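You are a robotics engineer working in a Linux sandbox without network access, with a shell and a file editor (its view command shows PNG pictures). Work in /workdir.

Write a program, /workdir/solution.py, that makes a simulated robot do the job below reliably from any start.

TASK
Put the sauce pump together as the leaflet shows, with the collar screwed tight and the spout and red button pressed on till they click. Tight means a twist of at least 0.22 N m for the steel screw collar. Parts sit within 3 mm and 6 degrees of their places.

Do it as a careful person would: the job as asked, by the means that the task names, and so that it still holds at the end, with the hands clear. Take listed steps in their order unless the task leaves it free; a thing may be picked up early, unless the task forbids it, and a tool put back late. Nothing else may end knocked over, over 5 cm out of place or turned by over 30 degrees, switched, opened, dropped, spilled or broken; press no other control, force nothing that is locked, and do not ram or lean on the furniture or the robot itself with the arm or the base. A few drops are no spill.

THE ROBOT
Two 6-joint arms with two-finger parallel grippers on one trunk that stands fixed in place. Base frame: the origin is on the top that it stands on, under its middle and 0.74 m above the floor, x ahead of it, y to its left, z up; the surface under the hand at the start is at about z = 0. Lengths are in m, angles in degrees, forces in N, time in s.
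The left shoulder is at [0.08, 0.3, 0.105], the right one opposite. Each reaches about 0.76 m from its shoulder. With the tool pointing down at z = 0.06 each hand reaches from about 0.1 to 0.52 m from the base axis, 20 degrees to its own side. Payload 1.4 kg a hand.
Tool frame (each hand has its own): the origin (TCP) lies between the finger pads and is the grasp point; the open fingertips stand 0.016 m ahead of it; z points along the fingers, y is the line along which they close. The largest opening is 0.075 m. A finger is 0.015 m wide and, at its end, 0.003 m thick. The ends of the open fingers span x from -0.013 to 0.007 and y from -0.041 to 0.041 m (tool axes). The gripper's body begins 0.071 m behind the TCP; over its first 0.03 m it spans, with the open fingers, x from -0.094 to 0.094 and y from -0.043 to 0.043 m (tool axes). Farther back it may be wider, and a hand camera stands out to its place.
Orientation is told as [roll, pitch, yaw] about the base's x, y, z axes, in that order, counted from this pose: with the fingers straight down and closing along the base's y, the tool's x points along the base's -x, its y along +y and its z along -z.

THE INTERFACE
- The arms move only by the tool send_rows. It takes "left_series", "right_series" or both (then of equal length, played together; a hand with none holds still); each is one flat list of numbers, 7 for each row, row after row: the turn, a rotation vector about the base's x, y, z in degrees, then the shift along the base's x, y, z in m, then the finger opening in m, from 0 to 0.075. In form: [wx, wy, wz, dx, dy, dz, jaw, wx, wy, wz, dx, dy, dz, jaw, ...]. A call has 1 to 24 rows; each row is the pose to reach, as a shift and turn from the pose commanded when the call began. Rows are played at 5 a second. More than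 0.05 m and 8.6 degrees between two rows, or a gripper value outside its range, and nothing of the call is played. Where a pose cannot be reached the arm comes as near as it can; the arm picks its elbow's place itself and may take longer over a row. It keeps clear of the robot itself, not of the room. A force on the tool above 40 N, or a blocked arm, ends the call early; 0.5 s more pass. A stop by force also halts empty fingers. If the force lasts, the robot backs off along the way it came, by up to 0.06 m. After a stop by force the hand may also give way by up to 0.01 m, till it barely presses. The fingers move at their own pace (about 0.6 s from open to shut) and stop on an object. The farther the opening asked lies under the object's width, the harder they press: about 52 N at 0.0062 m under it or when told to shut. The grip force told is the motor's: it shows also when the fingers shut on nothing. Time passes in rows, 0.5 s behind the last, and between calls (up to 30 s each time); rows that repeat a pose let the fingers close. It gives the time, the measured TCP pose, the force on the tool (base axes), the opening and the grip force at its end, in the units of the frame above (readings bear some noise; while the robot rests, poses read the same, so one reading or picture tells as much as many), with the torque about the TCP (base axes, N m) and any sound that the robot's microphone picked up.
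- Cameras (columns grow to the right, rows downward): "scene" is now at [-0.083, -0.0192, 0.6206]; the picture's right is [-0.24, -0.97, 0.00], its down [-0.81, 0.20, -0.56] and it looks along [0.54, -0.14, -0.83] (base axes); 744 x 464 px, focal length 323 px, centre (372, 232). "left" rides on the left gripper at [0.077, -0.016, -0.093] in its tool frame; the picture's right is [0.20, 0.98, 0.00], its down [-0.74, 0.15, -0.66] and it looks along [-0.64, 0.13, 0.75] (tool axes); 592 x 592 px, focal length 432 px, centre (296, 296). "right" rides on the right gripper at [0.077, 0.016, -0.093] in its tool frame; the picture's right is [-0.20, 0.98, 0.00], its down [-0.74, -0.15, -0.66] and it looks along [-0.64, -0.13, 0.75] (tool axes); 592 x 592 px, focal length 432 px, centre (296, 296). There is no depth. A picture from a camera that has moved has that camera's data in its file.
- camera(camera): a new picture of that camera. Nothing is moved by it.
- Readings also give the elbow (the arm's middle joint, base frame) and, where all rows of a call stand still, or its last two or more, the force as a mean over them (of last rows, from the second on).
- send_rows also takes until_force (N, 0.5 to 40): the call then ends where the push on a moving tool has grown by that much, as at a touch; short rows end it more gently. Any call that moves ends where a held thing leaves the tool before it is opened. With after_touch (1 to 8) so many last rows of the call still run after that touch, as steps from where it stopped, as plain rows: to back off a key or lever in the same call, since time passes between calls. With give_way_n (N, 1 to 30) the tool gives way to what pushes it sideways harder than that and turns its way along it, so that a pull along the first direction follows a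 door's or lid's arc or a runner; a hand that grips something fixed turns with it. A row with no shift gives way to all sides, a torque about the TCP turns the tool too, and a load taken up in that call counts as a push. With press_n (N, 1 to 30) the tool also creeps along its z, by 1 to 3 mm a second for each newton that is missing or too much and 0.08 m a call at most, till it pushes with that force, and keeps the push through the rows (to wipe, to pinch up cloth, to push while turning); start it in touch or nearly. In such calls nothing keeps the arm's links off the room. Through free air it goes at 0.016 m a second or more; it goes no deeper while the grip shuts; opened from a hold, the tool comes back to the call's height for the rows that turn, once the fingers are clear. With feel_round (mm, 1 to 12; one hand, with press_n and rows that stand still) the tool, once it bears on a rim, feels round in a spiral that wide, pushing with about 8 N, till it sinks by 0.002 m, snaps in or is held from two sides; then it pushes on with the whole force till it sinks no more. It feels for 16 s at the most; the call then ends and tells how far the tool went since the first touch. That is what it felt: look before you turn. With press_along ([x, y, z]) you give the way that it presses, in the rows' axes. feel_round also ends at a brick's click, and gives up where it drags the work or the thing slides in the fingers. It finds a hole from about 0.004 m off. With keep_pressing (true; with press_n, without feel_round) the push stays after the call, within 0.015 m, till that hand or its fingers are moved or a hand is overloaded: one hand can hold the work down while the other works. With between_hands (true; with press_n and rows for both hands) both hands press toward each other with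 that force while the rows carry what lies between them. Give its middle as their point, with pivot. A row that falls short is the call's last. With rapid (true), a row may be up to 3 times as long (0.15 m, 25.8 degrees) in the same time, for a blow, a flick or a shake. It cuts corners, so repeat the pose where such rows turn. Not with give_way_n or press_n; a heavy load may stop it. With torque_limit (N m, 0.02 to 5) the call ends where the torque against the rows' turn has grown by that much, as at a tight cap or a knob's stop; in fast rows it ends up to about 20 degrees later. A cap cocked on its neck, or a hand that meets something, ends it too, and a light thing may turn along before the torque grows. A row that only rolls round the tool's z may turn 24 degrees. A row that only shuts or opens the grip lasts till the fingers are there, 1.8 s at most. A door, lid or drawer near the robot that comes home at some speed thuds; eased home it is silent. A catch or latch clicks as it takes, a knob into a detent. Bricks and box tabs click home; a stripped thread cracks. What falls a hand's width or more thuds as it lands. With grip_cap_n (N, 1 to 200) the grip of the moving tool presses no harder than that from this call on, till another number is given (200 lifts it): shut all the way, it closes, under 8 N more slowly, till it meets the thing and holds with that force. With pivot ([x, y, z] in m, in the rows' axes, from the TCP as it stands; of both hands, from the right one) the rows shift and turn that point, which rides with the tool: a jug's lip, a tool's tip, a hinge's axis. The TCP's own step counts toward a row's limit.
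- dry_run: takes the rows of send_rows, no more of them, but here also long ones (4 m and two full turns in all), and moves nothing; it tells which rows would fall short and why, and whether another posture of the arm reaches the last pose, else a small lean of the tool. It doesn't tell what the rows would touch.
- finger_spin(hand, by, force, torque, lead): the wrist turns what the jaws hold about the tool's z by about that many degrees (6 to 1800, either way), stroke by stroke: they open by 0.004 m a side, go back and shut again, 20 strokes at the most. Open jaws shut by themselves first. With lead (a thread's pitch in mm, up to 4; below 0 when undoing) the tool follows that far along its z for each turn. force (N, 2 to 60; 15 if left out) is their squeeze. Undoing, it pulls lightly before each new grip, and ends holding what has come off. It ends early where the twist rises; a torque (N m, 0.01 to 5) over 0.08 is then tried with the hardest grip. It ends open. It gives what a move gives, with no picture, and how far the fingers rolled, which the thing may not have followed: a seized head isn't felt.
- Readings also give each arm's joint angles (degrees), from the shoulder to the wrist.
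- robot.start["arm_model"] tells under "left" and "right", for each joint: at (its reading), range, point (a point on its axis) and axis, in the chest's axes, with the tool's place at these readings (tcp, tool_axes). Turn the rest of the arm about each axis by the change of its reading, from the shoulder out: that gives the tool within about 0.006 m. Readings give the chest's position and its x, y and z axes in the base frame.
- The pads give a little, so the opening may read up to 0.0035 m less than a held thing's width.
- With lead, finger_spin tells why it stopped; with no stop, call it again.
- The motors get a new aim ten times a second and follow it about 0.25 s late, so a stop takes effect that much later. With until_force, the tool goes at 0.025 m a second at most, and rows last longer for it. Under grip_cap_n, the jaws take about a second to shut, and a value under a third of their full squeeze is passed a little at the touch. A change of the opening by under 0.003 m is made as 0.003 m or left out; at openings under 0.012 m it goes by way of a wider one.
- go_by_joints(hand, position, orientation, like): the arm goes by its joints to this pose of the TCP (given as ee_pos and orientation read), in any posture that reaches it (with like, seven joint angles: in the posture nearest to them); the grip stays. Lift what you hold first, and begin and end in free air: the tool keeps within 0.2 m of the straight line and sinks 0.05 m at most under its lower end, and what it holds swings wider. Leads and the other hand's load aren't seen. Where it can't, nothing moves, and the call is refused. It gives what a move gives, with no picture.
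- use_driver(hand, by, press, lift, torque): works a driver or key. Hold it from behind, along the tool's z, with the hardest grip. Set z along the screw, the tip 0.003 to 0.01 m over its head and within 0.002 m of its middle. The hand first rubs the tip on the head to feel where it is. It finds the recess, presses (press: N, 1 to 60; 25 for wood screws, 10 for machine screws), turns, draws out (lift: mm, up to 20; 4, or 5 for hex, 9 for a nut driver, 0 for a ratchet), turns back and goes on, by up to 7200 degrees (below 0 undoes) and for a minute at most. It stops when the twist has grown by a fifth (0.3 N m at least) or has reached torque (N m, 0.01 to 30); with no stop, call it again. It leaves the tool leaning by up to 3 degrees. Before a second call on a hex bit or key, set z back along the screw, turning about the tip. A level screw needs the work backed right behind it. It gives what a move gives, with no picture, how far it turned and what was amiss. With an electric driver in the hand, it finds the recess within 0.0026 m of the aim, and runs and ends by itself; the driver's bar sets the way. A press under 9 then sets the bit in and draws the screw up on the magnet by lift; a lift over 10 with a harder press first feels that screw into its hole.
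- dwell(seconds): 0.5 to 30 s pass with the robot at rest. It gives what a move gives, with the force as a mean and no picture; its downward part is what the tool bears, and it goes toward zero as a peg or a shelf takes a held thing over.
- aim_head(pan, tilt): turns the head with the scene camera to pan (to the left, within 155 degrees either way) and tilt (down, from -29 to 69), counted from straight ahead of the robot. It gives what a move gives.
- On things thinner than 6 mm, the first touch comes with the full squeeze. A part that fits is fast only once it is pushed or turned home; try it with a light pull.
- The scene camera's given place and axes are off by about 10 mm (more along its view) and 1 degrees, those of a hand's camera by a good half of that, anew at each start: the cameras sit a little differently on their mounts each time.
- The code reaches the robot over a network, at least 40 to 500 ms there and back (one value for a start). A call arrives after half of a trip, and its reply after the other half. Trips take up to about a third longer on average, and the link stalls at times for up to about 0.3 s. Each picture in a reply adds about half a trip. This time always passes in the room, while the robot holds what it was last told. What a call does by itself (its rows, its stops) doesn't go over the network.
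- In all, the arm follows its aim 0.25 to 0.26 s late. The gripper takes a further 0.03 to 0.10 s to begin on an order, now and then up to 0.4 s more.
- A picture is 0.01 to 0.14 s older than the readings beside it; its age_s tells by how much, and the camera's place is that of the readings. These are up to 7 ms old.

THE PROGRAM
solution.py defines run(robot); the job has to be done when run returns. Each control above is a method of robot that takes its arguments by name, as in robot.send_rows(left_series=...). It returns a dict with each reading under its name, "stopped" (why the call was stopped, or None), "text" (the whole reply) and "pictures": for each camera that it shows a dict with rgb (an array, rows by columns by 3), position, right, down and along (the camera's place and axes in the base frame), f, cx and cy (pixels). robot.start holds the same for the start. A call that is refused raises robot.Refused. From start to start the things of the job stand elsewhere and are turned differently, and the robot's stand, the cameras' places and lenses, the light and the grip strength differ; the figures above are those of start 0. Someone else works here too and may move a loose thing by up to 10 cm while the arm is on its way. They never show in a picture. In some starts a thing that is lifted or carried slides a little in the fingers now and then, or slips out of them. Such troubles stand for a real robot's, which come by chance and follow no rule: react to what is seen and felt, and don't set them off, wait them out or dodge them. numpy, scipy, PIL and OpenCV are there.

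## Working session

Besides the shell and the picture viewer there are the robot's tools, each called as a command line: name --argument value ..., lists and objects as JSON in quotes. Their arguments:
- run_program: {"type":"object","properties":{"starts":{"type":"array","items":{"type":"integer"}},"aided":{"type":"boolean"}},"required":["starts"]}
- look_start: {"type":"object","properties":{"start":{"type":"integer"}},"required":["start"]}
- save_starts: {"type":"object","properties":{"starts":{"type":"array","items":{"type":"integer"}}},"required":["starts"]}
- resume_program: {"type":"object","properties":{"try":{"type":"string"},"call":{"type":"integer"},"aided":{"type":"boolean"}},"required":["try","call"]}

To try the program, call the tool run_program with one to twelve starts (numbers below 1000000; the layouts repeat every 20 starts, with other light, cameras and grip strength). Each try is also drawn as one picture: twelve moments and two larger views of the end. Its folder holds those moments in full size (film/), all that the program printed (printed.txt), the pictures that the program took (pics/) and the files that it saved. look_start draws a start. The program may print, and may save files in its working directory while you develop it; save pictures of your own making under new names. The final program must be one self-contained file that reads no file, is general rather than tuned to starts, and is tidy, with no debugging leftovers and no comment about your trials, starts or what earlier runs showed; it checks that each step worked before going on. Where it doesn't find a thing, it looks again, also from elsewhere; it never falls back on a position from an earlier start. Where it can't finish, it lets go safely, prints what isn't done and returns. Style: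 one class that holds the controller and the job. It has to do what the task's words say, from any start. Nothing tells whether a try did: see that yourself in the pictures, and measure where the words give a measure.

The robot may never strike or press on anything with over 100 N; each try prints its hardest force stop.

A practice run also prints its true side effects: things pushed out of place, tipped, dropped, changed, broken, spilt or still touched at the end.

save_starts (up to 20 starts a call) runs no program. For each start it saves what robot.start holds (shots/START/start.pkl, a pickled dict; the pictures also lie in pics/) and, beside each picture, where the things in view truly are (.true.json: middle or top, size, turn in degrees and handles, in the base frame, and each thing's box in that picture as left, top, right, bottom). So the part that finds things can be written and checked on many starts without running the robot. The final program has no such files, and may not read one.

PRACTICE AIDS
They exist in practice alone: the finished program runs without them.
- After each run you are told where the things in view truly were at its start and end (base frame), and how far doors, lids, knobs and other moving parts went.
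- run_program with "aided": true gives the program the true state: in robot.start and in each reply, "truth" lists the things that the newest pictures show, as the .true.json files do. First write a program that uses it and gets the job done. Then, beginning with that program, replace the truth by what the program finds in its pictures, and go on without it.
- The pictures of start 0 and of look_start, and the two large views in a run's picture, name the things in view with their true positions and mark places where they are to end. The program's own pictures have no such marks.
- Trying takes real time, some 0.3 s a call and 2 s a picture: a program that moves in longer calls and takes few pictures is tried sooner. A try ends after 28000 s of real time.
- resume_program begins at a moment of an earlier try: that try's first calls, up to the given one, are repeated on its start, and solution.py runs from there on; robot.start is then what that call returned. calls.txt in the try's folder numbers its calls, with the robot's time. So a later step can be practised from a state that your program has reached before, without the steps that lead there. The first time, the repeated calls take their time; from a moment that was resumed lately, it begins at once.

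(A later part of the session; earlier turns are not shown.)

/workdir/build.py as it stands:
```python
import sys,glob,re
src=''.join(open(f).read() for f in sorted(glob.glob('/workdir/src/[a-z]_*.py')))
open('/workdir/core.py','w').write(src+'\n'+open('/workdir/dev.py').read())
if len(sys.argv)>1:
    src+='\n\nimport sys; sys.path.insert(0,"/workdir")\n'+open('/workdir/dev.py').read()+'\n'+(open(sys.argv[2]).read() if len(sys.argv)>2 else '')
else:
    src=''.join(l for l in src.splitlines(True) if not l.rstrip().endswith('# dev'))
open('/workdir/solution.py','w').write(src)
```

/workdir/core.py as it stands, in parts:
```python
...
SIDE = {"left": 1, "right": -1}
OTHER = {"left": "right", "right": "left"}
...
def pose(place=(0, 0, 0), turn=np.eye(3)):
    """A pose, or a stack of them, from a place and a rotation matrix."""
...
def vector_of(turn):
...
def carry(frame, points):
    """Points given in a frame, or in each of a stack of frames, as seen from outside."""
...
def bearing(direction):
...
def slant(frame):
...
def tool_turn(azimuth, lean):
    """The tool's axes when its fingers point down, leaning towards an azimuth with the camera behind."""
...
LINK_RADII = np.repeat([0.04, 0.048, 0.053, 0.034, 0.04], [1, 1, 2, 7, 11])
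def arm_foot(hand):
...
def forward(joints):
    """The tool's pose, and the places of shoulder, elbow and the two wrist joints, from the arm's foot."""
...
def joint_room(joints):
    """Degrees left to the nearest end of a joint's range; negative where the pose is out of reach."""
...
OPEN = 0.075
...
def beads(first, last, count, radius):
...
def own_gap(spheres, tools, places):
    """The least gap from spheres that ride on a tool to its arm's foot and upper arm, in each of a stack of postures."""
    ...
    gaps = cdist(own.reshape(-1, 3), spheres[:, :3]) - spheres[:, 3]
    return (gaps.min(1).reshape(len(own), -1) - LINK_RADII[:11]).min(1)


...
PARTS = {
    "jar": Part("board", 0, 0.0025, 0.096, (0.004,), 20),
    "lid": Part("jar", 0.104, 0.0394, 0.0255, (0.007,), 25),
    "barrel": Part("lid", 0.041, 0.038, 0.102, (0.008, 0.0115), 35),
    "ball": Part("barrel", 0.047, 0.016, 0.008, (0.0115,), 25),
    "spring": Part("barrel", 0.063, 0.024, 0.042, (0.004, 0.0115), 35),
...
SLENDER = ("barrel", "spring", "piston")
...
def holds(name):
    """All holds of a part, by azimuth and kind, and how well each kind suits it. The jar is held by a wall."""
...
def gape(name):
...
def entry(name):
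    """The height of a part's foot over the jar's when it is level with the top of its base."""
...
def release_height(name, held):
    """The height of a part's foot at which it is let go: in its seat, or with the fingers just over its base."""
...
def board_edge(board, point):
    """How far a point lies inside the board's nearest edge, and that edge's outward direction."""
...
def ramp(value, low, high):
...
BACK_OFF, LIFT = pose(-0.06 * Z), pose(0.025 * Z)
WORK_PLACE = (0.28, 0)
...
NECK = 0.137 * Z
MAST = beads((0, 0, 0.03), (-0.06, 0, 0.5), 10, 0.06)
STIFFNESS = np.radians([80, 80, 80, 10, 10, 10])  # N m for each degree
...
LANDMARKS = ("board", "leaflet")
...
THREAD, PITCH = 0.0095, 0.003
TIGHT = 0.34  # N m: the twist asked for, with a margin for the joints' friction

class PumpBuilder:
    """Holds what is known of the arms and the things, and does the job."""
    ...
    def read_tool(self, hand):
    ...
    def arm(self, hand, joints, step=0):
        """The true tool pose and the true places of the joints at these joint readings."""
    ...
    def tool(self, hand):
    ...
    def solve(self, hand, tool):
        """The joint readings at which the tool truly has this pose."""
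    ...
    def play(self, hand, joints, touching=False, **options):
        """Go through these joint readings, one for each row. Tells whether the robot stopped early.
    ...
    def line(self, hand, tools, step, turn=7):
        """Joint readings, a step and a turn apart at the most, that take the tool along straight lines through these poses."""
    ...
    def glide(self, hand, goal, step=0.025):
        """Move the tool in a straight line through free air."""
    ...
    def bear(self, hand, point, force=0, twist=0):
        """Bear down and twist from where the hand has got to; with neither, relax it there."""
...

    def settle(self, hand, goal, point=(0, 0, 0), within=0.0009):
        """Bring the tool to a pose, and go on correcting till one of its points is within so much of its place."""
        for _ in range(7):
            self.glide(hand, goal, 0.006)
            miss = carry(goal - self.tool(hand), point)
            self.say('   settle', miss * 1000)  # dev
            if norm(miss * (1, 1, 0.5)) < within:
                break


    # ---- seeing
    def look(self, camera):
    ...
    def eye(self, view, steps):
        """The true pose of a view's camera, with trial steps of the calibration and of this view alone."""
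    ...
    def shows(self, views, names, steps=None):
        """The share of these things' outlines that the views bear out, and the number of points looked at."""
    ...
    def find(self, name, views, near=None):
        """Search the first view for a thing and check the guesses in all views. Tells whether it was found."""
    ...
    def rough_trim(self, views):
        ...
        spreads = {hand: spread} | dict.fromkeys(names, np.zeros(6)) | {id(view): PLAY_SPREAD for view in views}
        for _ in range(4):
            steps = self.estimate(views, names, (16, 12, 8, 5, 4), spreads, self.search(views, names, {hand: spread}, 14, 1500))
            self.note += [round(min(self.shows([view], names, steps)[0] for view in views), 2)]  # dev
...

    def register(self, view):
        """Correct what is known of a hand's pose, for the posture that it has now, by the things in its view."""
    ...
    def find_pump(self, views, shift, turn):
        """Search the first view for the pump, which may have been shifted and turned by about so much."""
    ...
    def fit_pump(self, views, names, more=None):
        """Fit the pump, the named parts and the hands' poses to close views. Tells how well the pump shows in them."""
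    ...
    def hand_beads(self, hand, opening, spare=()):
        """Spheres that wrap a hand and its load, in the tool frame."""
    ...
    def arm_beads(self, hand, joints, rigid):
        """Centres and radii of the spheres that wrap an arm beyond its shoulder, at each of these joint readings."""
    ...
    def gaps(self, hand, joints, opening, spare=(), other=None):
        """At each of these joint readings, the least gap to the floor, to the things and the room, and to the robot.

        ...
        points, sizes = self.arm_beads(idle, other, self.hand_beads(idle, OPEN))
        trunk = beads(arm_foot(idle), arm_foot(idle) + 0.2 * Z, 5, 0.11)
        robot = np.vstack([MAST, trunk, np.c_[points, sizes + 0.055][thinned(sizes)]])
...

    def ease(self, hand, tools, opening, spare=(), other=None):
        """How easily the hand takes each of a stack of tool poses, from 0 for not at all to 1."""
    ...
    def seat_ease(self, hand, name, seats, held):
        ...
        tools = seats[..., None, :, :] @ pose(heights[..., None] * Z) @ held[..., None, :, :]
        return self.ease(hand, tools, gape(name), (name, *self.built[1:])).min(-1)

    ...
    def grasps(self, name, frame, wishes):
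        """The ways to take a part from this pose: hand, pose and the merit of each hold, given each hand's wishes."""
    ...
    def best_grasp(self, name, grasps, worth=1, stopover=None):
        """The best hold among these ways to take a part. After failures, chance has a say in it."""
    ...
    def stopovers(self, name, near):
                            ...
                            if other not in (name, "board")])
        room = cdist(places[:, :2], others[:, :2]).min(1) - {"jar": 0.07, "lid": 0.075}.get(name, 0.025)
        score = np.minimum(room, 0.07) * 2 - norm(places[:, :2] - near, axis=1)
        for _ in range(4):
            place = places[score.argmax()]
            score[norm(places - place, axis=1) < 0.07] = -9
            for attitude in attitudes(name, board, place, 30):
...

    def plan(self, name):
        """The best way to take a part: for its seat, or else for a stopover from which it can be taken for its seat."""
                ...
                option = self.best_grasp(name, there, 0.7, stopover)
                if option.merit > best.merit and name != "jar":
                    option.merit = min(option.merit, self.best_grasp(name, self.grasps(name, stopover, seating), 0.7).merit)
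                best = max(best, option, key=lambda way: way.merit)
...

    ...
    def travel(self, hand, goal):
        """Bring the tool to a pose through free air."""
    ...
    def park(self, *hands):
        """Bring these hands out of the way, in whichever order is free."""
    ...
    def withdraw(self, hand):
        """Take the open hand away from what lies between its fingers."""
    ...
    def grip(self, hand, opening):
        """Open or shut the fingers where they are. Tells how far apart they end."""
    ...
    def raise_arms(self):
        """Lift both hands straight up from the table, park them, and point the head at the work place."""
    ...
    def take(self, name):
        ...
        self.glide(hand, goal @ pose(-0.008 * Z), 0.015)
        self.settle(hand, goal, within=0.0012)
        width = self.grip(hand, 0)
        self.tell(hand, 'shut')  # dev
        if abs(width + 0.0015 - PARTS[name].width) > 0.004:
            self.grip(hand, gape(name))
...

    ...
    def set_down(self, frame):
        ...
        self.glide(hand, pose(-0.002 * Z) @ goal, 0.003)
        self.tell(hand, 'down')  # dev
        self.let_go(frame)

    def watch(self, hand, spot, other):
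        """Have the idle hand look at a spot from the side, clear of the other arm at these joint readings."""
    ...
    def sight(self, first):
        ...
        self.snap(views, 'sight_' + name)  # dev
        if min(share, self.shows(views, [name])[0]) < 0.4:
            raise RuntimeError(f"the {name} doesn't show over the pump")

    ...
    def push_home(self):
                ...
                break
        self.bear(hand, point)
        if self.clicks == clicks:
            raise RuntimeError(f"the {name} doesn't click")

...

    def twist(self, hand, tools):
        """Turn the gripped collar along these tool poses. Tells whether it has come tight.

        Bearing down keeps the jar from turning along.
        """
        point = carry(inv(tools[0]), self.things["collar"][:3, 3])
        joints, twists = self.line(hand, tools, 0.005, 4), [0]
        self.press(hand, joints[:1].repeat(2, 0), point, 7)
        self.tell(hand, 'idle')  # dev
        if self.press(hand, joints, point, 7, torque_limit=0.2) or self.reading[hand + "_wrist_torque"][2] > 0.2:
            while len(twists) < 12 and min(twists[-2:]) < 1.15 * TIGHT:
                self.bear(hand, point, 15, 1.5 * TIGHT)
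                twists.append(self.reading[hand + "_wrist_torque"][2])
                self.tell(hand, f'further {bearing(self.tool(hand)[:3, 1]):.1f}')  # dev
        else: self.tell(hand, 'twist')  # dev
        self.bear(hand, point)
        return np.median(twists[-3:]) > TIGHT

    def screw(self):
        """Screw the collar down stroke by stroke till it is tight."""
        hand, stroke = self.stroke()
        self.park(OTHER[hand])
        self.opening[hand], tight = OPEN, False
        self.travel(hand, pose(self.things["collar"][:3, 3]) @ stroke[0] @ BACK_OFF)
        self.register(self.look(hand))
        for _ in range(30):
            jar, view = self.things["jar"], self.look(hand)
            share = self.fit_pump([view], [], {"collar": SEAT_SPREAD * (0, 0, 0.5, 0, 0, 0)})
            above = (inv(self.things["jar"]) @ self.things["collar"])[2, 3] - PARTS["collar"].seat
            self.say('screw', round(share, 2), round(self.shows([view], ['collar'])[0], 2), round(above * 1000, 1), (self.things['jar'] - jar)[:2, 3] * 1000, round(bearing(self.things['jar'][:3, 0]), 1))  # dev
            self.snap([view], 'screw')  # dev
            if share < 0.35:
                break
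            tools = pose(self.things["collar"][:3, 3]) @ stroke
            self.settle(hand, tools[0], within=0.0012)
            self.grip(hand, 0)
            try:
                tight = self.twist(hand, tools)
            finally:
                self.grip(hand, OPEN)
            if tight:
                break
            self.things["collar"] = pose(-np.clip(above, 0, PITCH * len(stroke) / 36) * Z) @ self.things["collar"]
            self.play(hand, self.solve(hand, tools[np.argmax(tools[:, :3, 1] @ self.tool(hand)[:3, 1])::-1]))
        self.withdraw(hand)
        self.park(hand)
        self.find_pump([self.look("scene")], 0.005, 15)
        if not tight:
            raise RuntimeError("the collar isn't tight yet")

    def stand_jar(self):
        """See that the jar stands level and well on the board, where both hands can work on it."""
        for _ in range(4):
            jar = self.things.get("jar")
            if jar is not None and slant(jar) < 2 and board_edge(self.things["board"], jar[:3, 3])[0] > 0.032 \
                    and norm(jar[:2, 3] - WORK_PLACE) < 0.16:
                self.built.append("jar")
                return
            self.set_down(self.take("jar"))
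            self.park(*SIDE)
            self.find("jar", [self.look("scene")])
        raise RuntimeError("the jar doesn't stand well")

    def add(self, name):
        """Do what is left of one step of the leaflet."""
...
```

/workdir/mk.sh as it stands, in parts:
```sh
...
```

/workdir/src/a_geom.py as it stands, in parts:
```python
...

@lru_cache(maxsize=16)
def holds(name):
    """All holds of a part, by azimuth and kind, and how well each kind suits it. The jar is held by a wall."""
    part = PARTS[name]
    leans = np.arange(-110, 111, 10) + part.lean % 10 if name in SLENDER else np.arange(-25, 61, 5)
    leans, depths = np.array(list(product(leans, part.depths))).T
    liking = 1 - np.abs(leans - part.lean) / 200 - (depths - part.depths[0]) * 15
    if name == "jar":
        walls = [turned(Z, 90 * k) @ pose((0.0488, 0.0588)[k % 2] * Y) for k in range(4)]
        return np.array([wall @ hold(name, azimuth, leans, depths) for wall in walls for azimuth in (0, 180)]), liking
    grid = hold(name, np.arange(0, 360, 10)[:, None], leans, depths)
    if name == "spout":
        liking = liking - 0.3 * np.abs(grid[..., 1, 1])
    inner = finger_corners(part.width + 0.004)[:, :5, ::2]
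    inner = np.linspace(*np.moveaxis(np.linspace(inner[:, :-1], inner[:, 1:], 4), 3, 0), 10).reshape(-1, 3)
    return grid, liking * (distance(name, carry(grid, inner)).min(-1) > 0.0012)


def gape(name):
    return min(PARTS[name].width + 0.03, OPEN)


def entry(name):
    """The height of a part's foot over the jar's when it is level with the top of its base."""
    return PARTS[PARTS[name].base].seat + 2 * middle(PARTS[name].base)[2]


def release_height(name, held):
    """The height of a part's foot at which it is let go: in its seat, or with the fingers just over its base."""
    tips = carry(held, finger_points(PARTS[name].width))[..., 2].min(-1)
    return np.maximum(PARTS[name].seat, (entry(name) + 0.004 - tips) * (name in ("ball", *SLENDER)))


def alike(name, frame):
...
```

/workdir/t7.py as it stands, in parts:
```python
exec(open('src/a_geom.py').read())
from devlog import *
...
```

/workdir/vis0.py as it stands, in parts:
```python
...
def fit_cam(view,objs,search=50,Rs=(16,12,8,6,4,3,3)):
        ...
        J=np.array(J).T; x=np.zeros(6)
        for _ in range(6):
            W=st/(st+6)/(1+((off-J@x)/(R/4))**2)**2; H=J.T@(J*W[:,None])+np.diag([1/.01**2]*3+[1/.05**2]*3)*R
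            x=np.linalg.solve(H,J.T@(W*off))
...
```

```bash
cd /workdir; export OMP_NUM_THREADS=1 OPENBLAS_NUM_THREADS=1; python3 - <<'E'
from ed import *
meth('c','press','''
    def press(self, hand, joints, point, force=0, **options):
        """Go through these joint readings in touch, with one of the tool's points bearing straight down.

        The joints are springs, so each one's aim is set beyond its place by its share of the force.
        """
        places = carry(self.arm(hand, joints[:, None] + np.eye(7)[:, 1:] / 1000)[0], point)
        levers = np.degrees(places[:, :1, 2] - places[:, 1:, 2]) * 1000
        return self.play(hand, joints + levers * force / STIFFNESS, True, **options)
''')
meth('c','bear','''
    def relax(self, hand, weight=0):
        """Stop pushing, or stop bearing a weight, where the hand has got to."""
        self.press(hand, self.joints(hand)[None].repeat(2, 0), np.zeros(3), weight)
''')
sub('c','TIGHT = 0.34','TIGHT = 0.36')
sub('c','MAST = beads((0, 0, 0.03), (-0.06, 0, 0.5), 10, 0.06)','MAST = beads((0, 0, 0.03), (-0.06, 0, 0.5), 10, 0.085)')
sub('h','''        self.bear(hand, point)
        if self.clicks''','''        self.relax(hand)
        if self.clicks''')
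meth('h','twist','''
    def twist(self, hand, tools):
        """Turn the gripped collar along these tool poses, row by row once it resists. Tells whether it has come tight.

        Bearing down keeps the jar from turning along, up to a twist that is still safe for the thread.
        """
        point, joints = carry(inv(tools[0]), self.things["collar"][:3, 3]), self.line(hand, tools, 0.005, 4)
        self.press(hand, joints[:1].repeat(2, 0), point, 9)
        self.tell(hand, 'idle')  # dev
        if self.reading[hand + "_wrist_torque"][2] < TIGHT / 2:
            self.press(hand, joints, point, 9, torque_limit=TIGHT / 2)
            self.tell(hand, 'twist')  # dev
        twists = [0, 0]
        for row in joints[norm(joints - self.joints(hand), axis=1).argmin() + 1:]:
            self.press(hand, row[None].repeat(2, 0), point, 12)
            twists.append(self.reading[hand + "_wrist_torque"][2])
            if min(twists[-2:]) > TIGHT:
                break
        if twists[2:]: self.say('steps', np.round(np.array(twists[2:]) * 100))  # dev
        self.relax(hand)
        return min(twists[-2:]) > TIGHT
''')
meth('h','screw','''
    def screw(self):
        """Screw the collar down stroke by stroke till it is tight."""
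        hand, stroke = self.stroke()
        self.park(OTHER[hand])
        self.opening[hand], tight = OPEN, False
        self.travel(hand, pose(self.things["collar"][:3, 3]) @ stroke[0] @ BACK_OFF)
        self.register(self.look(hand))
        for _ in range(30):
            view = self.look(hand)
            self.find_pump([view], 0.002, 4)
            self.fit_pump([view], [], dict.fromkeys(self.built, np.zeros(6)) | {"collar": np.r_[0.001 * Z, 0, 0, 0]})
            above = (inv(self.things["jar"]) @ self.things["collar"])[2, 3] - PARTS["collar"].seat
            self.say('screw', round(self.shows([view], self.built)[0], 2), round(self.shows([view], ['collar'])[0], 2), round(above * 1000, 1), self.things['jar'][:2, 3] * 1000, round(bearing(self.things['jar'][:3, 0]), 1))  # dev
            self.snap([view], 'screw')  # dev
            if self.shows([view], ["collar"])[0] < 0.35:
                break
            tools = pose(self.things["collar"][:3, 3]) @ stroke
            self.settle(hand, tools[0], within=0.0012)
            self.grip(hand, 0)
            try:
                tight = self.twist(hand, tools)
            finally:
                self.grip(hand, OPEN)
            self.things["collar"] = pose(-min(above, PITCH * len(stroke) / 36) * Z) @ self.things["collar"]
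            if tight:
                break
            self.play(hand, self.solve(hand, tools[::-1]))
        self.withdraw(hand)
        self.park(hand)
        self.find_pump([self.look("scene")], 0.005, 15)
        if not tight or above > THREAD / 2:
            raise RuntimeError("the collar isn't screwed home")
''')
meth('h','seat','''
    def sink(self, depth):
        """Lower the held part till its foot is at this height; where it catches, try again a little to each side."""
        for side in (0 * X, X, -X, Y, -Y):
            height = self.lower([(self.held()[2, 3], 0.002 * side), (depth, 0.002 * side)], 0.004)
            if height < depth + 0.005:
                return
            self.lower([(height + 0.006,)], 0.005)
        raise RuntimeError(f"the {self.load.name} is stuck above its place")

    def seat(self):
        """Put the held part, which hangs over the pump, into its place and let it go."""
        hand, name = self.load.hand, self.load.name
        height = PARTS[name].seat + THREAD * (name == "collar")
        depth = max(height - 0.0015, release_height(name, inv(self.load.grip)) * (name in ("ball", *SLENDER)))
        if name == "ball":
            self.steer(depth + 0.005)
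        else:
            self.insert()
        if name == "collar":
            self.steer(entry("ball") + 0.005)
        if name in ("spout", "button"):
            self.push_home()
        else:
            self.sink(depth)
        held = inv(self.load.grip)
        self.built.append(name)
        self.let_go(self.aim(height) @ self.load.grip)
        if name in ("lid", "barrel", "piston"):
            self.inspect(name)
        if name == "spout":
            self.align(hand, held)
''')
sub('g','''        if min(share, self.shows(views, [name])[0]) < 0.4:''','''        if share < 0.4 or first and name != "ball" and self.shows(views, [name])[0] < 0.3:''')
sub('g','''        self.settle(hand, goal, within=0.0012)
        width = self.grip(hand, 0)
''','''        width = self.grip(hand, 0) if self.settle(hand, goal, within=0.0012) < 0.004 else 1
''')
sub('g','''        self.tell(hand, 'down')  # dev
''','''        self.tell(hand, 'down')  # dev
        self.relax(hand, max(-self.reading[hand + "_contact_force"][2], 0))
        self.tell(hand, 'relaxed')  # dev
''')
meth('c','settle','''
    def settle(self, hand, goal, point=(0, 0, 0), within=0.0009):
        """Bring the tool to a pose, and go on correcting till one of its points is near enough. Tells how far off it ends."""
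        for _ in range(7):
            self.glide(hand, goal, 0.006)
            miss = norm(carry(goal - self.tool(hand), point) * (1, 1, 0.5))
            if miss < within:
                break
        return miss
''')
E
sh mk.sh <<'E'
def run(robot): whole(robot)
E
python3 t_plan.py 2>&1 | tail -30
```

```text
0 lid l92/30 bar l90/45 bal r95/25 spr l34/105[29 17]L > l58/95 pis r92/35 col r91/40 spo r91/45 but r60/5[ 31 -27] > r97/40 6s
1 jar r61/25[ 24 -11] lid l92/30 bar l94/45 bal r98/25 spr l98/35 pis r90/35 col r45/10[ 26 -25] > r94/35 spo r50/10[ 33 -25] > r84/40 but r96/40 8s
2 lid l96/25 bar l95/45 bal l97/25 spr l94/35 pis l88/35 col r95/40 spo r80/55 but r87/45 3s
3 jar r66/20[25 -3] lid l96/25 bar r83/35 bal l97/30 spr l99/35 pis r95/45 col r100/30 spo r1/25[ 32 -20] > r92/35 but r95/35 5s
4 lid l92/25 bar l75/85 bal l100/25 spr l99/35 pis l99/35 col r92/35 spo r49/5[ 34 -19] > r79/40 but r91/40 9s
5 jar l66/25[28  1] lid l97/25 bar l95/45 bal l100/25 spr l98/35 col r97/35 but r97/40 3s
6 jar l42/50[27  0] lid l95/25 bar l94/45 bal l97/25 spr l99/35 pis r82/55 col r67/45 spo r91/35 but l93/35 5s
7 jar r63/40[ 22 -10] lid l94/25 bar l95/45 bal l97/30 spr l36/105[29 14]L > l63/85 pis r30/85 col r95/40 spo r35/5[ 36 -15] > r61/45 button NONE 5s
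8 jar r60/40[ 23 -14] lid l95/30 bar r81/45 bal l97/30 spr l96/35 pis r90/55 col r95/40 spo r57/5[ 36 -25] > r81/45 but l91/40 4s
9 lid l92/30 bar l90/45 bal l97/30 spr l69/75 pis l83/45 col l87/40 spo r49/5[ 41 -20] > r70/45 but r97/40 10s
10 lid l94/25 bar l91/45 bal l100/25 spr l99/35 pis l87/35 col r97/35 spo r53/20[ 32 -19] > r76/45 but r96/35 5s
11 jar r59/30[35  5] lid r90/30 bar l95/45 bal l95/35 spr l100/35 pis r95/35 spo r57/35[ 31 -20] > r90/45 but r65/20[ 31 -20] > r97/40 5s
12 lid l93/25 bar l94/45 bal l100/25 spr l97/35 pis r89/35 col r97/35 spo r56/5[ 31 -20] > r84/40 but r96/40 6s
13 jar r65/30[27  0] lid r95/25 bar l81/65 bal l99/25 pis l85/55 col r93/35 spo r80/45 but r97/35 4s
14 lid l97/25 bar l95/45 bal l97/30 spr l96/35 pis r100/35 col r97/35 spo r56/0[ 31 -19] > r80/40 but r92/40 6s
15 lid l98/25 bar l95/45 bal l98/25 spr l95/35 pis l95/35 col r97/35 spo r95/40 but r62/35 4s
16 lid l93/25 bar l94/45 bal l97/30 spr l97/35 pis r95/35 col r97/35 spo r47/20[ 32 -25] > r88/35 but r64/35 5s
17 jar l49/50[ 30 -16] lid l95/35 bar l45/105[26 19]L > l70/85 bal l92/40 spr l93/45 pis r91/35 col r97/35 spo r44/5[ 25 -31] > r70/40 but r73/60 5s
18 lid l92/20 bar l100/35 bal l100/25 spr l34/55 pis r97/35 col r97/35 spo r80/40 but r96/40 4s
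19 jar r68/25[ 28 -12] lid l91/30 bar l17/105[37 13]L > l45/35[29 14]L > l89/55 bal l97/30 spr l79/55 pis r93/35 col r93/35 spo r52/5[ 32 -27] > r83/40 but r97/40 7s
```

```bash
cd /workdir; export OMP_NUM_THREADS=1 OPENBLAS_NUM_THREADS=1; cat t_plan.py; python3 - <<'E'
import json,glob
for s in (7,3):
    T={}
    for f in glob.glob(f'/workdir/shots/{s}/**/*true.json',recursive=True):
        J=json.load(open(f)); J=J if isinstance(J,list) else J.get('things',J)
        for t in J: T[t['name'].split()[-1]]=t
    print(s,[(k,t['centre'][:2],t['yaw'],t['tilt']) for k,t in T.items()])
E
python3 -c "
import cv2,glob,numpy as np
ims=[cv2.imread(glob.glob(f'/workdir/shots/{s}/**/*scene.png',recursive=True)[0])[60:400,:] for s in (7,3)]; cv2.imwrite('/workdir/v/m.png',np.hstack(ims))"
```

```text
from t_find import *
def two(i):
    b,V,th=setup(i); b.things=pickle.load(open(f'v/things{i}.pkl','rb')); t=time.time(); b.calibrated=dict(b.trim)
    if 'rest' in b.things: b.things['ball']=pose(Z*.010)@b.things['rest']
    o=f"{i}"
    for n in PARTS:
        j=b.things['jar']
        if n=='jar' and slant(j)<2 and board_edge(b.things['board'],j[:3,3])[0]>0.032 and norm(j[:2,3]-WORK_PLACE)<0.16: b.built=['jar']; continue
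        if n in b.things:
            for k in range(3):
                try: p=b.plan(n)
                except RuntimeError as e: o+=f' {n} NONE'; break
                o+=f" {n[:3] if not k else '>'} {p.hand[0]}{p.merit*100:.0f}/{180-slant(p.hold):.0f}"
                if p.stopover is None: break
                b.things[n]=p.stopover; o+=f"{(p.stopover[:2,3]*100).astype(int)}{'L' if slant(p.stopover)>1 else ''}"
                if n=='jar': break
        b.things[n]=b.things['jar']@pose(Z*PARTS[n].seat); b.built.append(n)
    return o+f' {time.time()-t:.0f}s'
if __name__=='__main__':
  with Pool(2) as p:
    for s in p.imap(two,list(map(int,sys.argv[1:])) or range(20)): print(s,flush=True)
7 [('jar', [0.179, -0.092], -175.0, 0), ('lid', [0.358, 0.046], -84.0, 0), ('barrel', [0.328, 0.166], -55.0, 0), ('ball', [0.215, 0.04], -90.0, 0), ('spring', [0.458, 0.155], -90.0, 90), ('piston', [0.46, -0.069], -128.0, 58), ('collar', [0.303, -0.437], 20.0, 0), ('button', [0.152, -0.214], 140.0, 30), ('board', [0.29, -0.11], -90.0, 0), ('leaflet', [0.567, -0.1], -93.0, 0), ('rest', [0.215, 0.04], -90.0, 0)]
3 [('jar', [0.138, -0.02], -33.0, 9), ('lid', [0.363, 0.108], -109.0, 0), ('barrel', [0.209, 0.194], 92.0, 0), ('ball', [0.212, 0.1], -90.0, 0), ('spring', [0.409, 0.244], -105.0, 0), ('piston', [0.336, -0.117], -175.0, 0), ('collar', [0.373, -0.292], -151.0, 0), ('spout', [0.189, -0.309], 106.0, 0), ('button', [0.218, -0.151], -112.0, 0), ('leaflet', [0.565, -0.121], -88.0, 0), ('rest', [0.212, 0.1], -90.0, 0), ('board', [0.287, -0.049], -90.0, 0)]
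```

View /workdir/v/m.png

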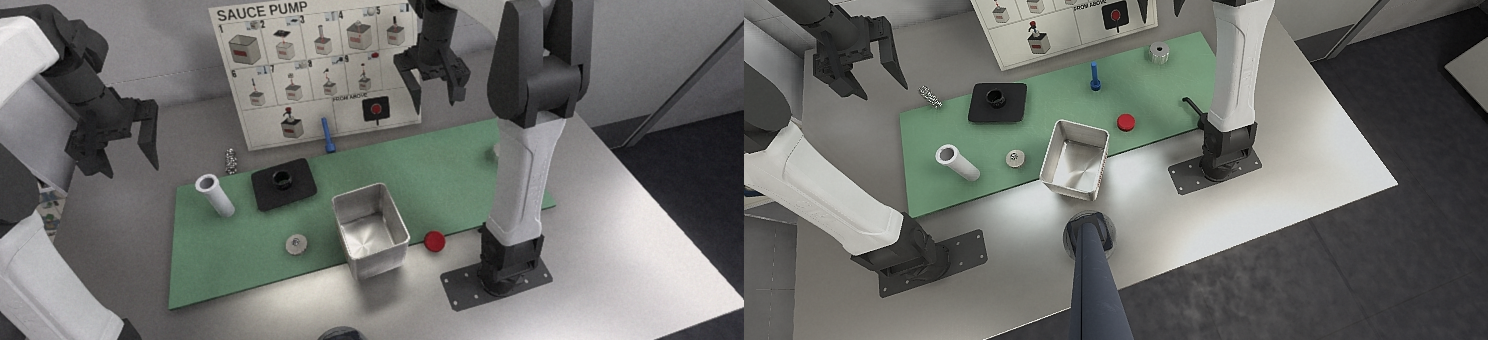

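```bash
cd /workdir; export OMP_NUM_THREADS=1 OPENBLAS_NUM_THREADS=1; sh mk.sh <<'E'
def run(robot):
    b=PumpBuilder(Logged(robot)); b.raise_arms(); rng=np.random.default_rng(1); out=[]
    b.things={'board':pose((0.3,0,0))}
    def parts(hand,q,op):
        rigid=b.hand_beads(hand,op); c,r=b.arm_beads(hand,q[None],rigid); c=c[0]; idle=OTHER[hand]
        foot=(np.hypot(*(c-arm_foot(idle))[:,:2].T)-r)[c[:,2]<0.25].min()
        mast=(cdist(c,MAST[:,:3])-r[:,None]).min()
        p,s=b.arm_beads(idle,b.joints(idle),b.hand_beads(idle,OPEN)); oth=(cdist(c,p)-r[:,None]-s).min()
        return np.array([own_gap(rigid,*forward(q[None]))[0],foot,mast,oth])
    kinds={0:0,1:0,2:0}
    while min(kinds.values())<60:
        k=min(kinds,key=kinds.get); hand='right' if k==0 else 'left'
        c=[(0.06,-0.3),(0.06,-0.3),(0,0)][k]; a=rng.uniform(-60,100); d=rng.uniform(0.06,0.15)
        tool=pose((c[0]+d*np.cos(np.radians(a)),c[1]+d*np.sin(np.radians(a)),0.03),tool_turn(rng.uniform(-180,180),rng.uniform(-25,70)))
        q=b.solve(hand,tool)
        if joint_room(q)<2: continue
        g=parts(hand,q,0.06)
        lo,hi=[(-0.03,0.02),(0.05,0.125),(0.05,0.11)][k]; others=[g[0]>0.03,g[1]>0.13,g[2]>0.12]; others[k]=lo<g[k]<hi
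        if not all(others) or g[3]<0.07: continue
        now=b.read_tool(hand); way=forward(np.linspace(b.joints(hand),q,7)[1:]+np.array([[0,0,0,0,0,0]]))[0]; way=pose(arm_foot(hand))@way
        rows=np.c_[vector_of(way@inv(now)),(way-now)[:,:3,3],np.full(len(way),0.06)]
        try: t=robot.dry_run(**{hand+'_series':rows.ravel().tolist()})['text']
        except robot.Refused as e: t='REFUSED '+str(e)
        kinds[k]+=1; out.append((k,q,g,t))
    pickle.dump(out,open('dry.pkl','wb'))
E
```

```text
(no output)
```

run_program --starts '[3]' --aided true

```text
start 3: the program ran to its end; ended at 48 s after 185 calls; force stops 0; side effects: none; picture: runs/033_start3/film.png
truly, at the start (base frame, m): steel pump jar middle [0.138, -0.02, 0.066], turned -33.0 degrees; black pump lid middle [0.363, 0.108, 0.029], turned -109.0 degrees; white pump barrel middle [0.209, 0.194, 0.065], turned 92.0 degrees; steel valve ball middle [0.212, 0.1, 0.03], turned -90.0 degrees; steel spring middle [0.409, 0.244, 0.04], turned -105.0 degrees; blue piston middle [0.336, -0.117, 0.052], turned -175.0 degrees; steel screw collar middle [0.373, -0.292, 0.025], turned -151.0 degrees; black pump spout middle [0.189, -0.309, 0.029], turned 106.0 degrees; red push button middle [0.218, -0.151, 0.02], turned -112.0 degrees; sauce pump leaflet middle [0.565, -0.121, 0.133], turned -88.0 degrees; ball rest middle [0.212, 0.1, 0.018], turned -90.0 degrees; green prep board middle [0.287, -0.049, 0.006], turned -90.0 degrees
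truly, at the end (base frame, m): steel pump jar middle [0.138, -0.02, 0.066], turned -33.0 degrees; black pump lid middle [0.363, 0.108, 0.029], turned -109.0 degrees; white pump barrel middle [0.209, 0.194, 0.065], turned 92.0 degrees; steel valve ball middle [0.212, 0.1, 0.03], turned -90.0 degrees; steel spring middle [0.409, 0.244, 0.04], turned -105.0 degrees; blue piston middle [0.336, -0.117, 0.052], turned -175.0 degrees; steel screw collar middle [0.373, -0.292, 0.025], turned -151.0 degrees; black pump spout middle [0.189, -0.309, 0.029], turned 106.0 degrees; red push button middle [0.218, -0.151, 0.02], turned -112.0 degrees; sauce pump leaflet middle [0.565, -0.121, 0.133], turned -88.0 degrees; ball rest middle [0.212, 0.1, 0.018], turned -90.0 degrees; green prep board middle [0.287, -0.049, 0.006], turned -90.0 degrees
```

```bash
cd /workdir; python3 - <<'E'
import pickle,glob,re,numpy as np
o=pickle.load(open(sorted(glob.glob('runs/*_start3/dry.pkl'))[-1],'rb'))
print({re.sub(r'[0-9.]+','#',t)[:170] for k,q,g,t in o})
for kk in range(3):
    print(kk,' '.join(f"{g[k]*1000:.0f}{'X' if 'row 6' in t else 'x' if 'short' in t else ''}" for k,q,g,t in sorted(o,key=lambda e:e[2][e[0]]) if k==kk))
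E
```

```text
{"left hand would fall short: row # (row #: the arm would meet the robot's body; short by # m and # degrees; another posture of the arm reaches the last pose)", "left hand would fall short: row # (row #: the arm would meet the robot's body; short by # m and # degrees; no clear posture reaches the last pose from here)", "right hand would fall short: row # (row #: the arm would meet the robot's body; short by # m and # degrees; no clear posture reaches the last pose from here)", "left hand would fall short: row # (row #: the arm would meet the robot's body; short by # m and # degrees; no clear posture reaches the last pose from here; it does with ", "right hand would fall short: row #, # (row #: the arm would meet the robot's body; short by # m and # degrees; no clear posture reaches the last pose from here)", 'left hand would fall short: row # (row #: joint # at its end (# is at the shoulder); short by # m and # degrees; another posture of the arm reaches the last pose)', "left hand would fall short: row #, # (row #: the arm would meet the robot's body; short by # m and # degrees; another posture of the arm reaches the last pose)", 'every row is in reach', "right hand would fall short: row #, # (row #: the arm would meet the robot's body; short by # m and # degrees; no clear posture reaches the last pose from here; it does w", "right hand would fall short: row # (row #: the arm would meet the robot's body; short by # m and # degrees; no clear posture reaches the last pose from here; it does with", 'left hand would fall short: row # (row #: the arm would meet the other arm; short by # m and # degrees; no clear posture reaches the last pose from here; it does with the'}
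0 -30X -29X -28X -28x -28x -27X -27X -27X -27x -27x -26X -23X -21X -21X -20X -19X -18X -18X -17X -16X -16X -16X -16X -15X -15X -14X -13X -13X -12X -12X -12X -9X -9X -8X -8X -8X -8X -6X -5X -5 -5X -3X -3X -1X -1 -0 -0X 2X 2 4 6X 6X 7 9 9 11 14 14 16X 19
1 52X 53 58 59X 59X 61 61 63X 65X 68X 68X 72X 73 74X 74X 74 75 75 76 76 77 77 78 79 79 79X 81 81 83 83 84 84 84 85 89 89 89 90 94 95 95 97 98 98 103 103 103 107 109 110 110 111 115 116 118 119 120 121 122 124
2 51X 51 51 53 53 53 53 54X 54X 54X 55x 55 56 58 58 58 58 58 59 59 59 60 61 61 62X 63 64X 65 66 66 68 71 71 71 72x 72 73 75X 77 78 79 81 82 82 82 83 83 84 86 87 87 87 89 90 91 92 94 96X 96 108
```

```bash
cd /workdir; export OMP_NUM_THREADS=1 OPENBLAS_NUM_THREADS=1; python3 - <<'E'
from ed import *
sub('e','arm_foot(idle) + 0.2 * Z, 5, 0.11)','arm_foot(idle) + 0.2 * Z, 7, 0.082)')
sub('a','return (gaps.min(1).reshape(len(own), -1) - LINK_RADII[:11]).min(1)','return (gaps.min(1).reshape(len(own), -1) - LINK_RADII[:11]).min(1) - 0.005')
E
python3 build.py; python3 t_plan.py 3 7 17 19 1 11
```

```text
3 jar r66/20[25 -3] lid l96/25 bar r83/35 bal l97/30 spr l99/35 pis r95/45 col r100/30 spout NONE but r95/35 4s
7 jar r63/40[ 22 -10] lid l94/25 bar l95/45 bal l97/30 spr l36/105[29 14]L > l63/85 pis r30/85 col r95/40 spo r30/10[ 28 -26] > r80/50 button NONE 5s
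17 jar l49/50[ 30 -16] lid l95/35 bar l45/105[26 19]L > l70/85 bal l92/40 spr l93/45 pis r91/35 col r97/35 spo r40/5[ 32 -31] > r78/40 but r76/40 4s
19 jar r68/25[ 28 -12] lid l91/30 bar l17/105[37 13]L > l44/35[29 14]L > l63/45 bal l97/30 spr l79/55 pis r93/35 col r93/35 spo r52/5[ 32 -27] > r83/40 but r97/40 7s
1 jar r61/25[ 24 -11] lid l92/30 bar l94/45 bal r98/25 spr l98/35 pis r90/35 col r41/15[ 26 -25] > r94/35 spo r47/15[ 33 -25] > r84/40 but r96/40 5s
11 jar r59/30[35  5] lid r90/30 bar l95/45 bal l95/35 spr l100/35 pis r95/35 spo r57/35[ 31 -20] > r90/45 but l68/45 3s
```

```bash
cd /workdir; export OMP_NUM_THREADS=1 OPENBLAS_NUM_THREADS=1; cat > t_z.py <<'E'
from t_find import *
np.set_printoptions(precision=0,suppress=True,linewidth=200)
def why(i,name,jar):
    b,V,th=setup(i); T=pickle.load(open(f'v/things{i}.pkl','rb')); b.calibrated=dict(b.trim)
    b.things={k:T[k] for k in('board','leaflet','rest',name)}; b.things['jar']=pose((*jar,.012)); b.built=['jar']
    for n in list(PARTS)[1:list(PARTS).index(name)]: b.things[n]=b.things['jar']@pose(Z*PARTS[n].seat); b.built.append(n)
    F=T[name]; print(i,name,F[:3,3]*1000,slant(F),bearing(F[:3,0])); grid,lik=holds(name)
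    for h in SIDE:
        tools=(F@grid)[np.broadcast_to(lik,grid.shape[:2])>0]; ok=(np.abs(tools[:,2,1])<.75)&(tools[:,2,2]<-.2); tools=tools[ok]
        R=[]
        for s in (tools,tools@BACK_OFF,LIFT@tools):
            q=b.solve(h,s); room=joint_room(q); g=b.gaps(h,np.nan_to_num(q),gape(name),(name,))*1000; R.append(np.c_[room,g.T])
        R=np.stack(R,1); m=R.min(1); worst=(m-(1,0,1,1)).min(1)
        for k in np.argsort(-worst)[:4]: print(' ',h,'az',bearing(tools[k,:3,2]).round(),'lean',(180-slant(tools[k])).round(),'room/floor/things/robot',*R[k],b.solve(h,tools[k]))
why(3,'spout',(.25,-.03)); why(7,'button',(.22,-.10)); why(7,'button',(.3,-.1))
E
python3 t_z.py
```

```text
3 spout [ 159. -321.   12.] 8.537736462515939e-07 105.82182012365612
  left az -44.0 lean 50.0 room/floor/things/robot [ 26.   9. 289. -72.] [ 37.  58. 326. -73.] [ 20.  34. 292. -69.] [-86.  58. -40.  35.  31. -31.]
  left az -44.0 lean 60.0 room/floor/things/robot [ 43.  -5. 289. -73.] [ 40.  25. 329. -72.] [ 42.  20. 292. -75.] [-88.  52. -21.  12.  37. -27.]
  left az -44.0 lean 55.0 room/floor/things/robot [ 36.   7. 289. -71.] [ 43.  42. 327. -77.] [ 33.  32. 292. -73.] [-87.  54. -30.  23.  34. -29.]
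  left az -44.0 lean 45.0 room/floor/things/robot [  9.   9. 288. -71.] [ 24.  59. 324. -77.] [ -6.  34. 291. -69.] [-85.  65. -57.  49.  28. -33.]
  right az -144.0 lean 25.0 room/floor/things/robot [ 20.  12. 199.  -4.] [  6.  66. 115.  13.] [ 13.  37. 210.  -1.] [ 15.  -5.  49.  66. -10. -18.]
  right az -144.0 lean 25.0 room/floor/things/robot [ 21.   8. 199.  -6.] [  7.  63. 116.  13.] [ 14.  33. 209.  -2.] [ 15.  -5.  50.  65. -10. -19.]
  right az -144.0 lean 20.0 room/floor/things/robot [ 21.  12. 207.  -6.] [  7.  69. 121.  13.] [ 14.  37. 218.  -1.] [ 14. -11.  51.  65.  -9. -21.]
  right az -154.0 lean 25.0 room/floor/things/robot [ 19.  12. 194.  -8.] [  6.  66. 130.  12.] [ 13.  37. 205.  -6.] [ 10.  -3.  47.  67.  -9. -15.]
7 button [ 153. -214.    9.] 26.233551072637894 -0.27748485613380985
  left az -83.0 lean 43.0 room/floor/things/robot [58. -6. -9. -1.] [58. 38. -4.  3.] [58. 19. -9.  3.] [-82.  29.  11.   8.  -2.  37.]
  left az -83.0 lean 43.0 room/floor/things/robot [58. -4. -9. -1.] [58. 40. -4.  3.] [ 58.  21. -10.   3.] [-82.  28.  12.   8.  -2.  37.]
  left az -96.0 lean 43.0 room/floor/things/robot [61. -3. -9. 16.] [ 63.  41. -10.  27.] [61. 22. -9. 18.] [-79.  28.  11.  10. -13.  46.]
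  left az -123.0 lean 26.0 room/floor/things/robot [ 36.   2.  -9. -10.] [27. 48. -8. 16.] [ 31.  27. -10. -11.] [-77.  43. -21.  50. -21.  74.]
  right az -41.0 lean 2.0 room/floor/things/robot [26. -0.  0.  6.] [11. 64.  7. 10.] [20. 25.  0.  7.] [ 29. -19.  53.  60.   0.  33.]
  right az -10.0 lean 6.0 room/floor/things/robot [27.  0.  0.  1.] [12. 71.  7.  2.] [21. 25. -0.  1.] [ 32. -24.  56.  58.  -2.  36.]
  right az -10.0 lean 6.0 room/floor/things/robot [27.  3.  0. -0.] [11. 73.  5.  2.] [20. 28. -0.  1.] [ 32. -24.  55.  59.  -2.  36.]
  right az -41.0 lean 2.0 room/floor/things/robot [26.  2.  0.  6.] [10. 66.  7. 10.] [19. 27. -1.  8.] [ 29. -19.  53.  60.   0.  33.]
7 button [ 153. -214.    9.] 26.233551072637894 -0.27748485613380985
  left az -101.0 lean 34.0 room/floor/things/robot [60. -1. 13.  2.] [52. 49.  6. 28.] [55. 24. 13.  2.] [-79.  33.  -1.  26. -14.  55.]
  left az -91.0 lean 39.0 room/floor/things/robot [60. -3. 32.  8.] [61. 44. 33. 16.] [60. 22. 32.  7.] [-80.  30.   6.  16.  -9.  46.]
  left az -96.0 lean 43.0 room/floor/things/robot [61. -3. 26. 16.] [63. 41. 25. 27.] [61. 22. 26. 18.] [-79.  28.  11.  10. -13.  46.]
  left az -101.0 lean 34.0 room/floor/things/robot [60. -3. 13.  1.] [53. 47.  7. 27.] [55. 22. 13.  0.] [-79.  33.  -1.  26. -14.  55.]
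  right az -76.0 lean 10.0 room/floor/things/robot [24.  8. 11. 10.] [ 9. 68. 33. 27.] [17. 33. 10. 22.] [ 41. -13.  49.  62.  -7.  27.]
  right az -35.0 lean 8.0 room/floor/things/robot [26.  7. 17. 10.] [11. 70. 48. 11.] [20. 32. 21. 13.] [ 38. -21.  54.  60.  -6.  32.]
  right az -74.0 lean 5.0 room/floor/things/robot [25.  6. 11. 17.] [10. 66. 36. 19.] [18. 31. 11. 18.] [ 35. -16.  51.  61.  -3.  30.]
  right az -76.0 lean 10.0 room/floor/things/robot [25.  6. 11.  9.] [ 9. 65. 31. 27.] [18. 31. 10. 20.] [ 41. -12.  50.  61.  -7.  27.]
```

```bash
cd /workdir; export OMP_NUM_THREADS=1 OPENBLAS_NUM_THREADS=1; python3 - <<'E'
from ed import *
meth('a','holds','''
@lru_cache(maxsize=16)
def holds(name):
    """All holds of a part, by place and kind, and how well each suits it.

    The jar is held by a wall, the others round their axis. The last two places on the spout are on its nozzle.
    """
    part = PARTS[name]
    leans = np.arange(-110, 111, 10) + part.lean % 10 if name in SLENDER else np.arange(-25, 61, 5)
    leans, depths = np.array(list(product(leans, part.depths))).T
    liking = 1 - np.abs(leans - part.lean) / 200 - (depths - part.depths[0]) * 15
    if name == "jar":
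        walls = [turned(Z, 90 * k) @ pose((0.0488, 0.0588)[k % 2] * Y) for k in range(4)]
        return np.array([wall @ hold(name, azimuth, leans, depths) for wall in walls for azimuth in (0, 180)]), liking
    grid = hold(name, np.arange(0, 360, 10)[:, None], leans, depths)
    if name == "spout":
        grid = np.concatenate([grid, pose((0, -0.05, 0.0055)) @ grid[[9, 27]]])
        liking = liking - 0.3 * np.abs(grid[..., 1, 1]) - 0.5 * by_nozzle(grid)
    inner = finger_corners(0)[:, :5, ::2]
    inner = np.linspace(*np.moveaxis(np.linspace(inner[:, :-1], inner[:, 1:], 4), 3, 0), 10).reshape(-1, 3)
    inner = inner + np.sign(inner[:, 1:2] + 1e-9) * Y * (span(name, grid)[..., None, None] / 2 + 0.002)
    points = inner @ np.swapaxes(grid[..., :3, :3], -1, -2) + grid[..., None, :3, 3]
    return grid, liking * (distance(name, points).min(-1) > 0.0012)


def by_nozzle(held):
    return held[..., 1, 3] < -0.03


def span(name, held):
    """How far apart the fingers are in a hold."""
    return np.where(by_nozzle(held) & (name == "spout"), 0.009, PARTS[name].width)
''')
s=open('src/a_geom.py').read().replace('@lru_cache(maxsize=16)\n@lru_cache(maxsize=16)','@lru_cache(maxsize=16)'); open('src/a_geom.py','w').write(s)
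sub('a','''    inner = finger_corners(0)[:, :5, ::2]
''','''    inner = finger_corners(0.004)[:, :5, ::2]
''')
sub('a','''    inner = inner + np.sign(inner[:, 1:2] + 1e-9) * Y * (span(name, grid)[..., None, None] / 2 + 0.002)
    points = inner @ np.swapaxes(grid[..., :3, :3], -1, -2) + grid[..., None, :3, 3]
    return grid, liking * (distance(name, points).min(-1) > 0.0012)''','''    inner = inner + np.sign(inner) * Y * span(name, grid)[..., None, None] / 2
    return grid, liking * (distance(name, carry(grid, inner)).min(-1) > 0.0012)''')
sub('g','abs(width + 0.0015 - PARTS[name].width) > 0.004','abs(width + 0.0015 - span(name, plan.hold)) > 0.004')
sub('e','''        return self.ease(hand, tools, gape(name), (name, *self.built[1:])).min(-1)''','''        return self.ease(hand, tools, gape(name), (name, *self.built[1:])).min(-1) * ~by_nozzle(held)''')
sub('e','for _ in range(4):\n            place = places','for _ in range(6):\n            place = places')
sub('e','''                if option.merit > best.merit and name != "jar":
''','''                if option.merit > best.merit and name == "jar":
                    option.merit *= self.access(stopover)
                elif option.merit > best.merit:
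''')
sub('e','''    def plan(self, name):''','''    def access(self, jar):
        """How little the pump, standing in this pose, would keep the hands from the parts: 1 at best."""
        things, merits = self.things, []
        for name in things.keys() & {"barrel", "spring", "piston", "collar", "spout", "button"}:
            self.things = {other: things[other] for other in (name, *LANDMARKS)}
            self.things |= {other: jar @ pose(PARTS[other].seat * Z) for other in list(PARTS)[:list(PARTS).index(name)]}
            merits.append(self.best_grasp(name, self.grasps(name, things[name], dict.fromkeys(SIDE, 1))).merit)
        self.things = things
        return np.prod(0.3 + 0.7 * ramp(np.array(merits), 0, 0.5))

    def plan(self, name):''')
sub('e','dict.fromkeys(SIDE, 1))).merit','dict.fromkeys(SIDE, holds(name)[1]))).merit')
E
python3 build.py; grep -n -B2 'def holds' src/a_geom.py; python3 t_plan.py 3 7 17 19 1 11 5 6 8 13
```

```text
254-
255-@lru_cache(maxsize=16)
256:def holds(name):
3 jar r41/20[25 -3] lid l96/25 bar r83/35 bal l97/30 spr l99/35 pis r95/45 col r100/30 spo r16/20[ 32 -20] > r92/35 but r95/35 19s
7 jar r49/35[ 31 -23] lid r89/25 bar r77/45 bal r95/30 spr l51/105 pis l31/105 col r95/40 spo r30/10[ 21 -11] > r78/40 but l22/50[ 20 -13] > r96/40 24s
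17 jar l49/50[ 30 -16] lid l95/35 bar l45/105[26 19]L > l70/85 bal l92/40 spr l93/45 pis r91/35 col r97/35 spo r40/5[ 32 -31] > r78/40 but r76/40 7s
19 jar r45/20[ 28 -12] lid l91/30 bar l17/105[37 13]L > l44/35[29 14]L > l63/45 bal l97/30 spr l79/55 pis r92/35 col r93/35 spo r36/25[ 35 -25] > r52/50 but r97/40 40s
1 jar r61/25[ 24 -11] lid l92/30 bar l94/45 bal r98/25 spr l98/35 pis r90/35 col r41/15[ 26 -25] > r94/35 spo r47/15[ 33 -25] > r84/40 but r96/40 7s
11 jar r59/30[35  5] lid r90/30 bar l95/45 bal l95/35 spr l100/35 pis r95/35 spo r57/35[ 31 -20] > r90/45 but l68/45 4s
5 jar l66/25[28  1] lid l97/25 bar l95/45 bal l100/25 spr l98/35 col r97/35 but r97/40 4s
6 jar r65/30[ 35 -14] lid l90/40 bar l90/55 bal l92/40 spr l95/45 pis r90/35 col r93/40 spo r69/35 but r83/35 15s
8 jar r60/40[ 23 -14] lid l95/30 bar r81/45 bal l97/30 spr l96/35 pis r90/55 col r95/40 spo r57/5[ 36 -25] > r81/45 but l91/40 6s
13 jar r65/30[27  0] lid r95/25 bar l81/65 bal l99/25 pis l85/55 col r93/35 spo r80/45 but r97/35 5s
```

```bash
cd /workdir; export OMP_NUM_THREADS=1 OPENBLAS_NUM_THREADS=1; python3 - <<'E'
from ed import *
sub('e','''{"jar": 0.07, "lid": 0.075}.get(name, 0.025)
        score = np.minimum(room, 0.07) * 2 - norm''','''{"jar": 0.07, "lid": 0.075}.get(name, 0.025)
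        score = np.minimum(room, 0.02 if name == "jar" else 0.07) * 2 - norm''')
sub('e','for name in things.keys() & {"barrel", "spring", "piston", "collar", "spout", "button"}:','for name in things.keys() & PARTS.keys() - {"jar"}:')
sub('e','score[norm(places - place, axis=1) < 0.07] = -9','score[norm(places - place, axis=1) < 0.06] = -9')
meth('h','stand_jar','''
    def stand_jar(self):
        """See that the jar stands level and well on the board, where both hands can work on it."""
        for count in range(4):
            jar = self.things.get("jar")
            if jar is not None and slant(jar) < 2 and board_edge(self.things["board"], jar[:3, 3])[0] > 0.032 \\
                    and (count or self.failures or norm(jar[:2, 3] - WORK_PLACE) < 0.16):
                self.built.append("jar")
                return
            self.set_down(self.take("jar"))
            self.park(*SIDE)
            self.find("jar", [self.look("scene")])
        raise RuntimeError("the jar doesn't stand well")
''')
E
python3 build.py; python3 t_plan.py 3 7 17 19 1 11 5 6 8 13
```

```text
3 jar r41/25[26 -2] lid l96/25 bar r83/35 bal l97/30 spr l99/35 pis r96/35 col r100/30 spo r16/20[ 32 -20] > r92/35 but r96/35 23s
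7 jar r42/35[23 -7] lid r87/25 bar l95/45 bal l97/30 spr l36/105[29 14]L > l64/85 pis r30/85 col r96/35 spo r30/10[ 32 -21] > r92/35 but r12/15[ 21 -23] > r68/35 35s
17 jar l61/30[26  0] lid l98/25 bar l45/105[26 19]L > l70/85 bal l98/25 spr l98/35 pis r43/45 col r97/35 spo r40/5[ 32 -20] > r84/35 but r76/40 7s
19 jar r45/20[31 -6] lid l92/25 bar l17/105[37 14]L > l45/35[31 15]L > l70/45 bal l97/30 spr l78/55 pis r95/35 col r94/35 spo r51/5[ 32 -22] > r72/50 but r97/40 58s
1 jar r61/20[25 -6] lid l91/25 bar l95/45 bal l97/30 spr l98/35 pis r89/35 col r41/15[ 25 -22] > r96/30 spo r47/15[ 31 -21] > r91/35 but r99/35 10s
11 jar r68/20[27 -7] lid l69/50 bar l95/45 bal l97/30 spr l100/35 pis r95/35 spo r85/35 but l68/45 5s
5 jar l64/30[27  0] lid l97/25 bar l94/45 bal l100/25 spr l97/35 col r97/35 but r97/40 6s
6 jar l43/50[23  4] lid l92/25 bar l95/45 bal l95/35 spr l99/35 pis r90/35 col r81/40 spo r92/30 but l93/35 21s
8 jar r68/20[ 35 -11] lid l93/30 bar r81/45 bal l95/35 spr l94/45 pis r96/35 col r97/35 spo r53/25[ 32 -26] > r81/45 but r91/40 7s
13 jar r64/30[28  0] lid r95/25 bar l80/65 bal l98/25 pis l66/65 col r93/35 spo r80/45 but r97/35 7s
```

```bash
cd /workdir; export OMP_NUM_THREADS=1 OPENBLAS_NUM_THREADS=1; cat >> dev.py <<'E'
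import fcntl, ctypes, gc
_survey=PumpBuilder.survey
def _trim(): gc.collect(); ctypes.CDLL('libc.so.6').malloc_trim(0)
def _locked(self):
    if not isinstance(self.robot,Logged): return _survey(self)
    f=open(f'/tmp/survey{os.getpid()%997%3}.lock','w'); fcntl.flock(f,fcntl.LOCK_EX)
    try: _survey(self)
    finally: _trim(); f.close()
PumpBuilder.survey=_locked
_mark0=PumpBuilder.mark
PumpBuilder.mark=lambda self,tag:(_trim(),_mark0(self,tag))
E
sh mk.sh <<'E'
def run(robot): whole(robot)
E
: > mon.txt
```

```text
(no output)
```

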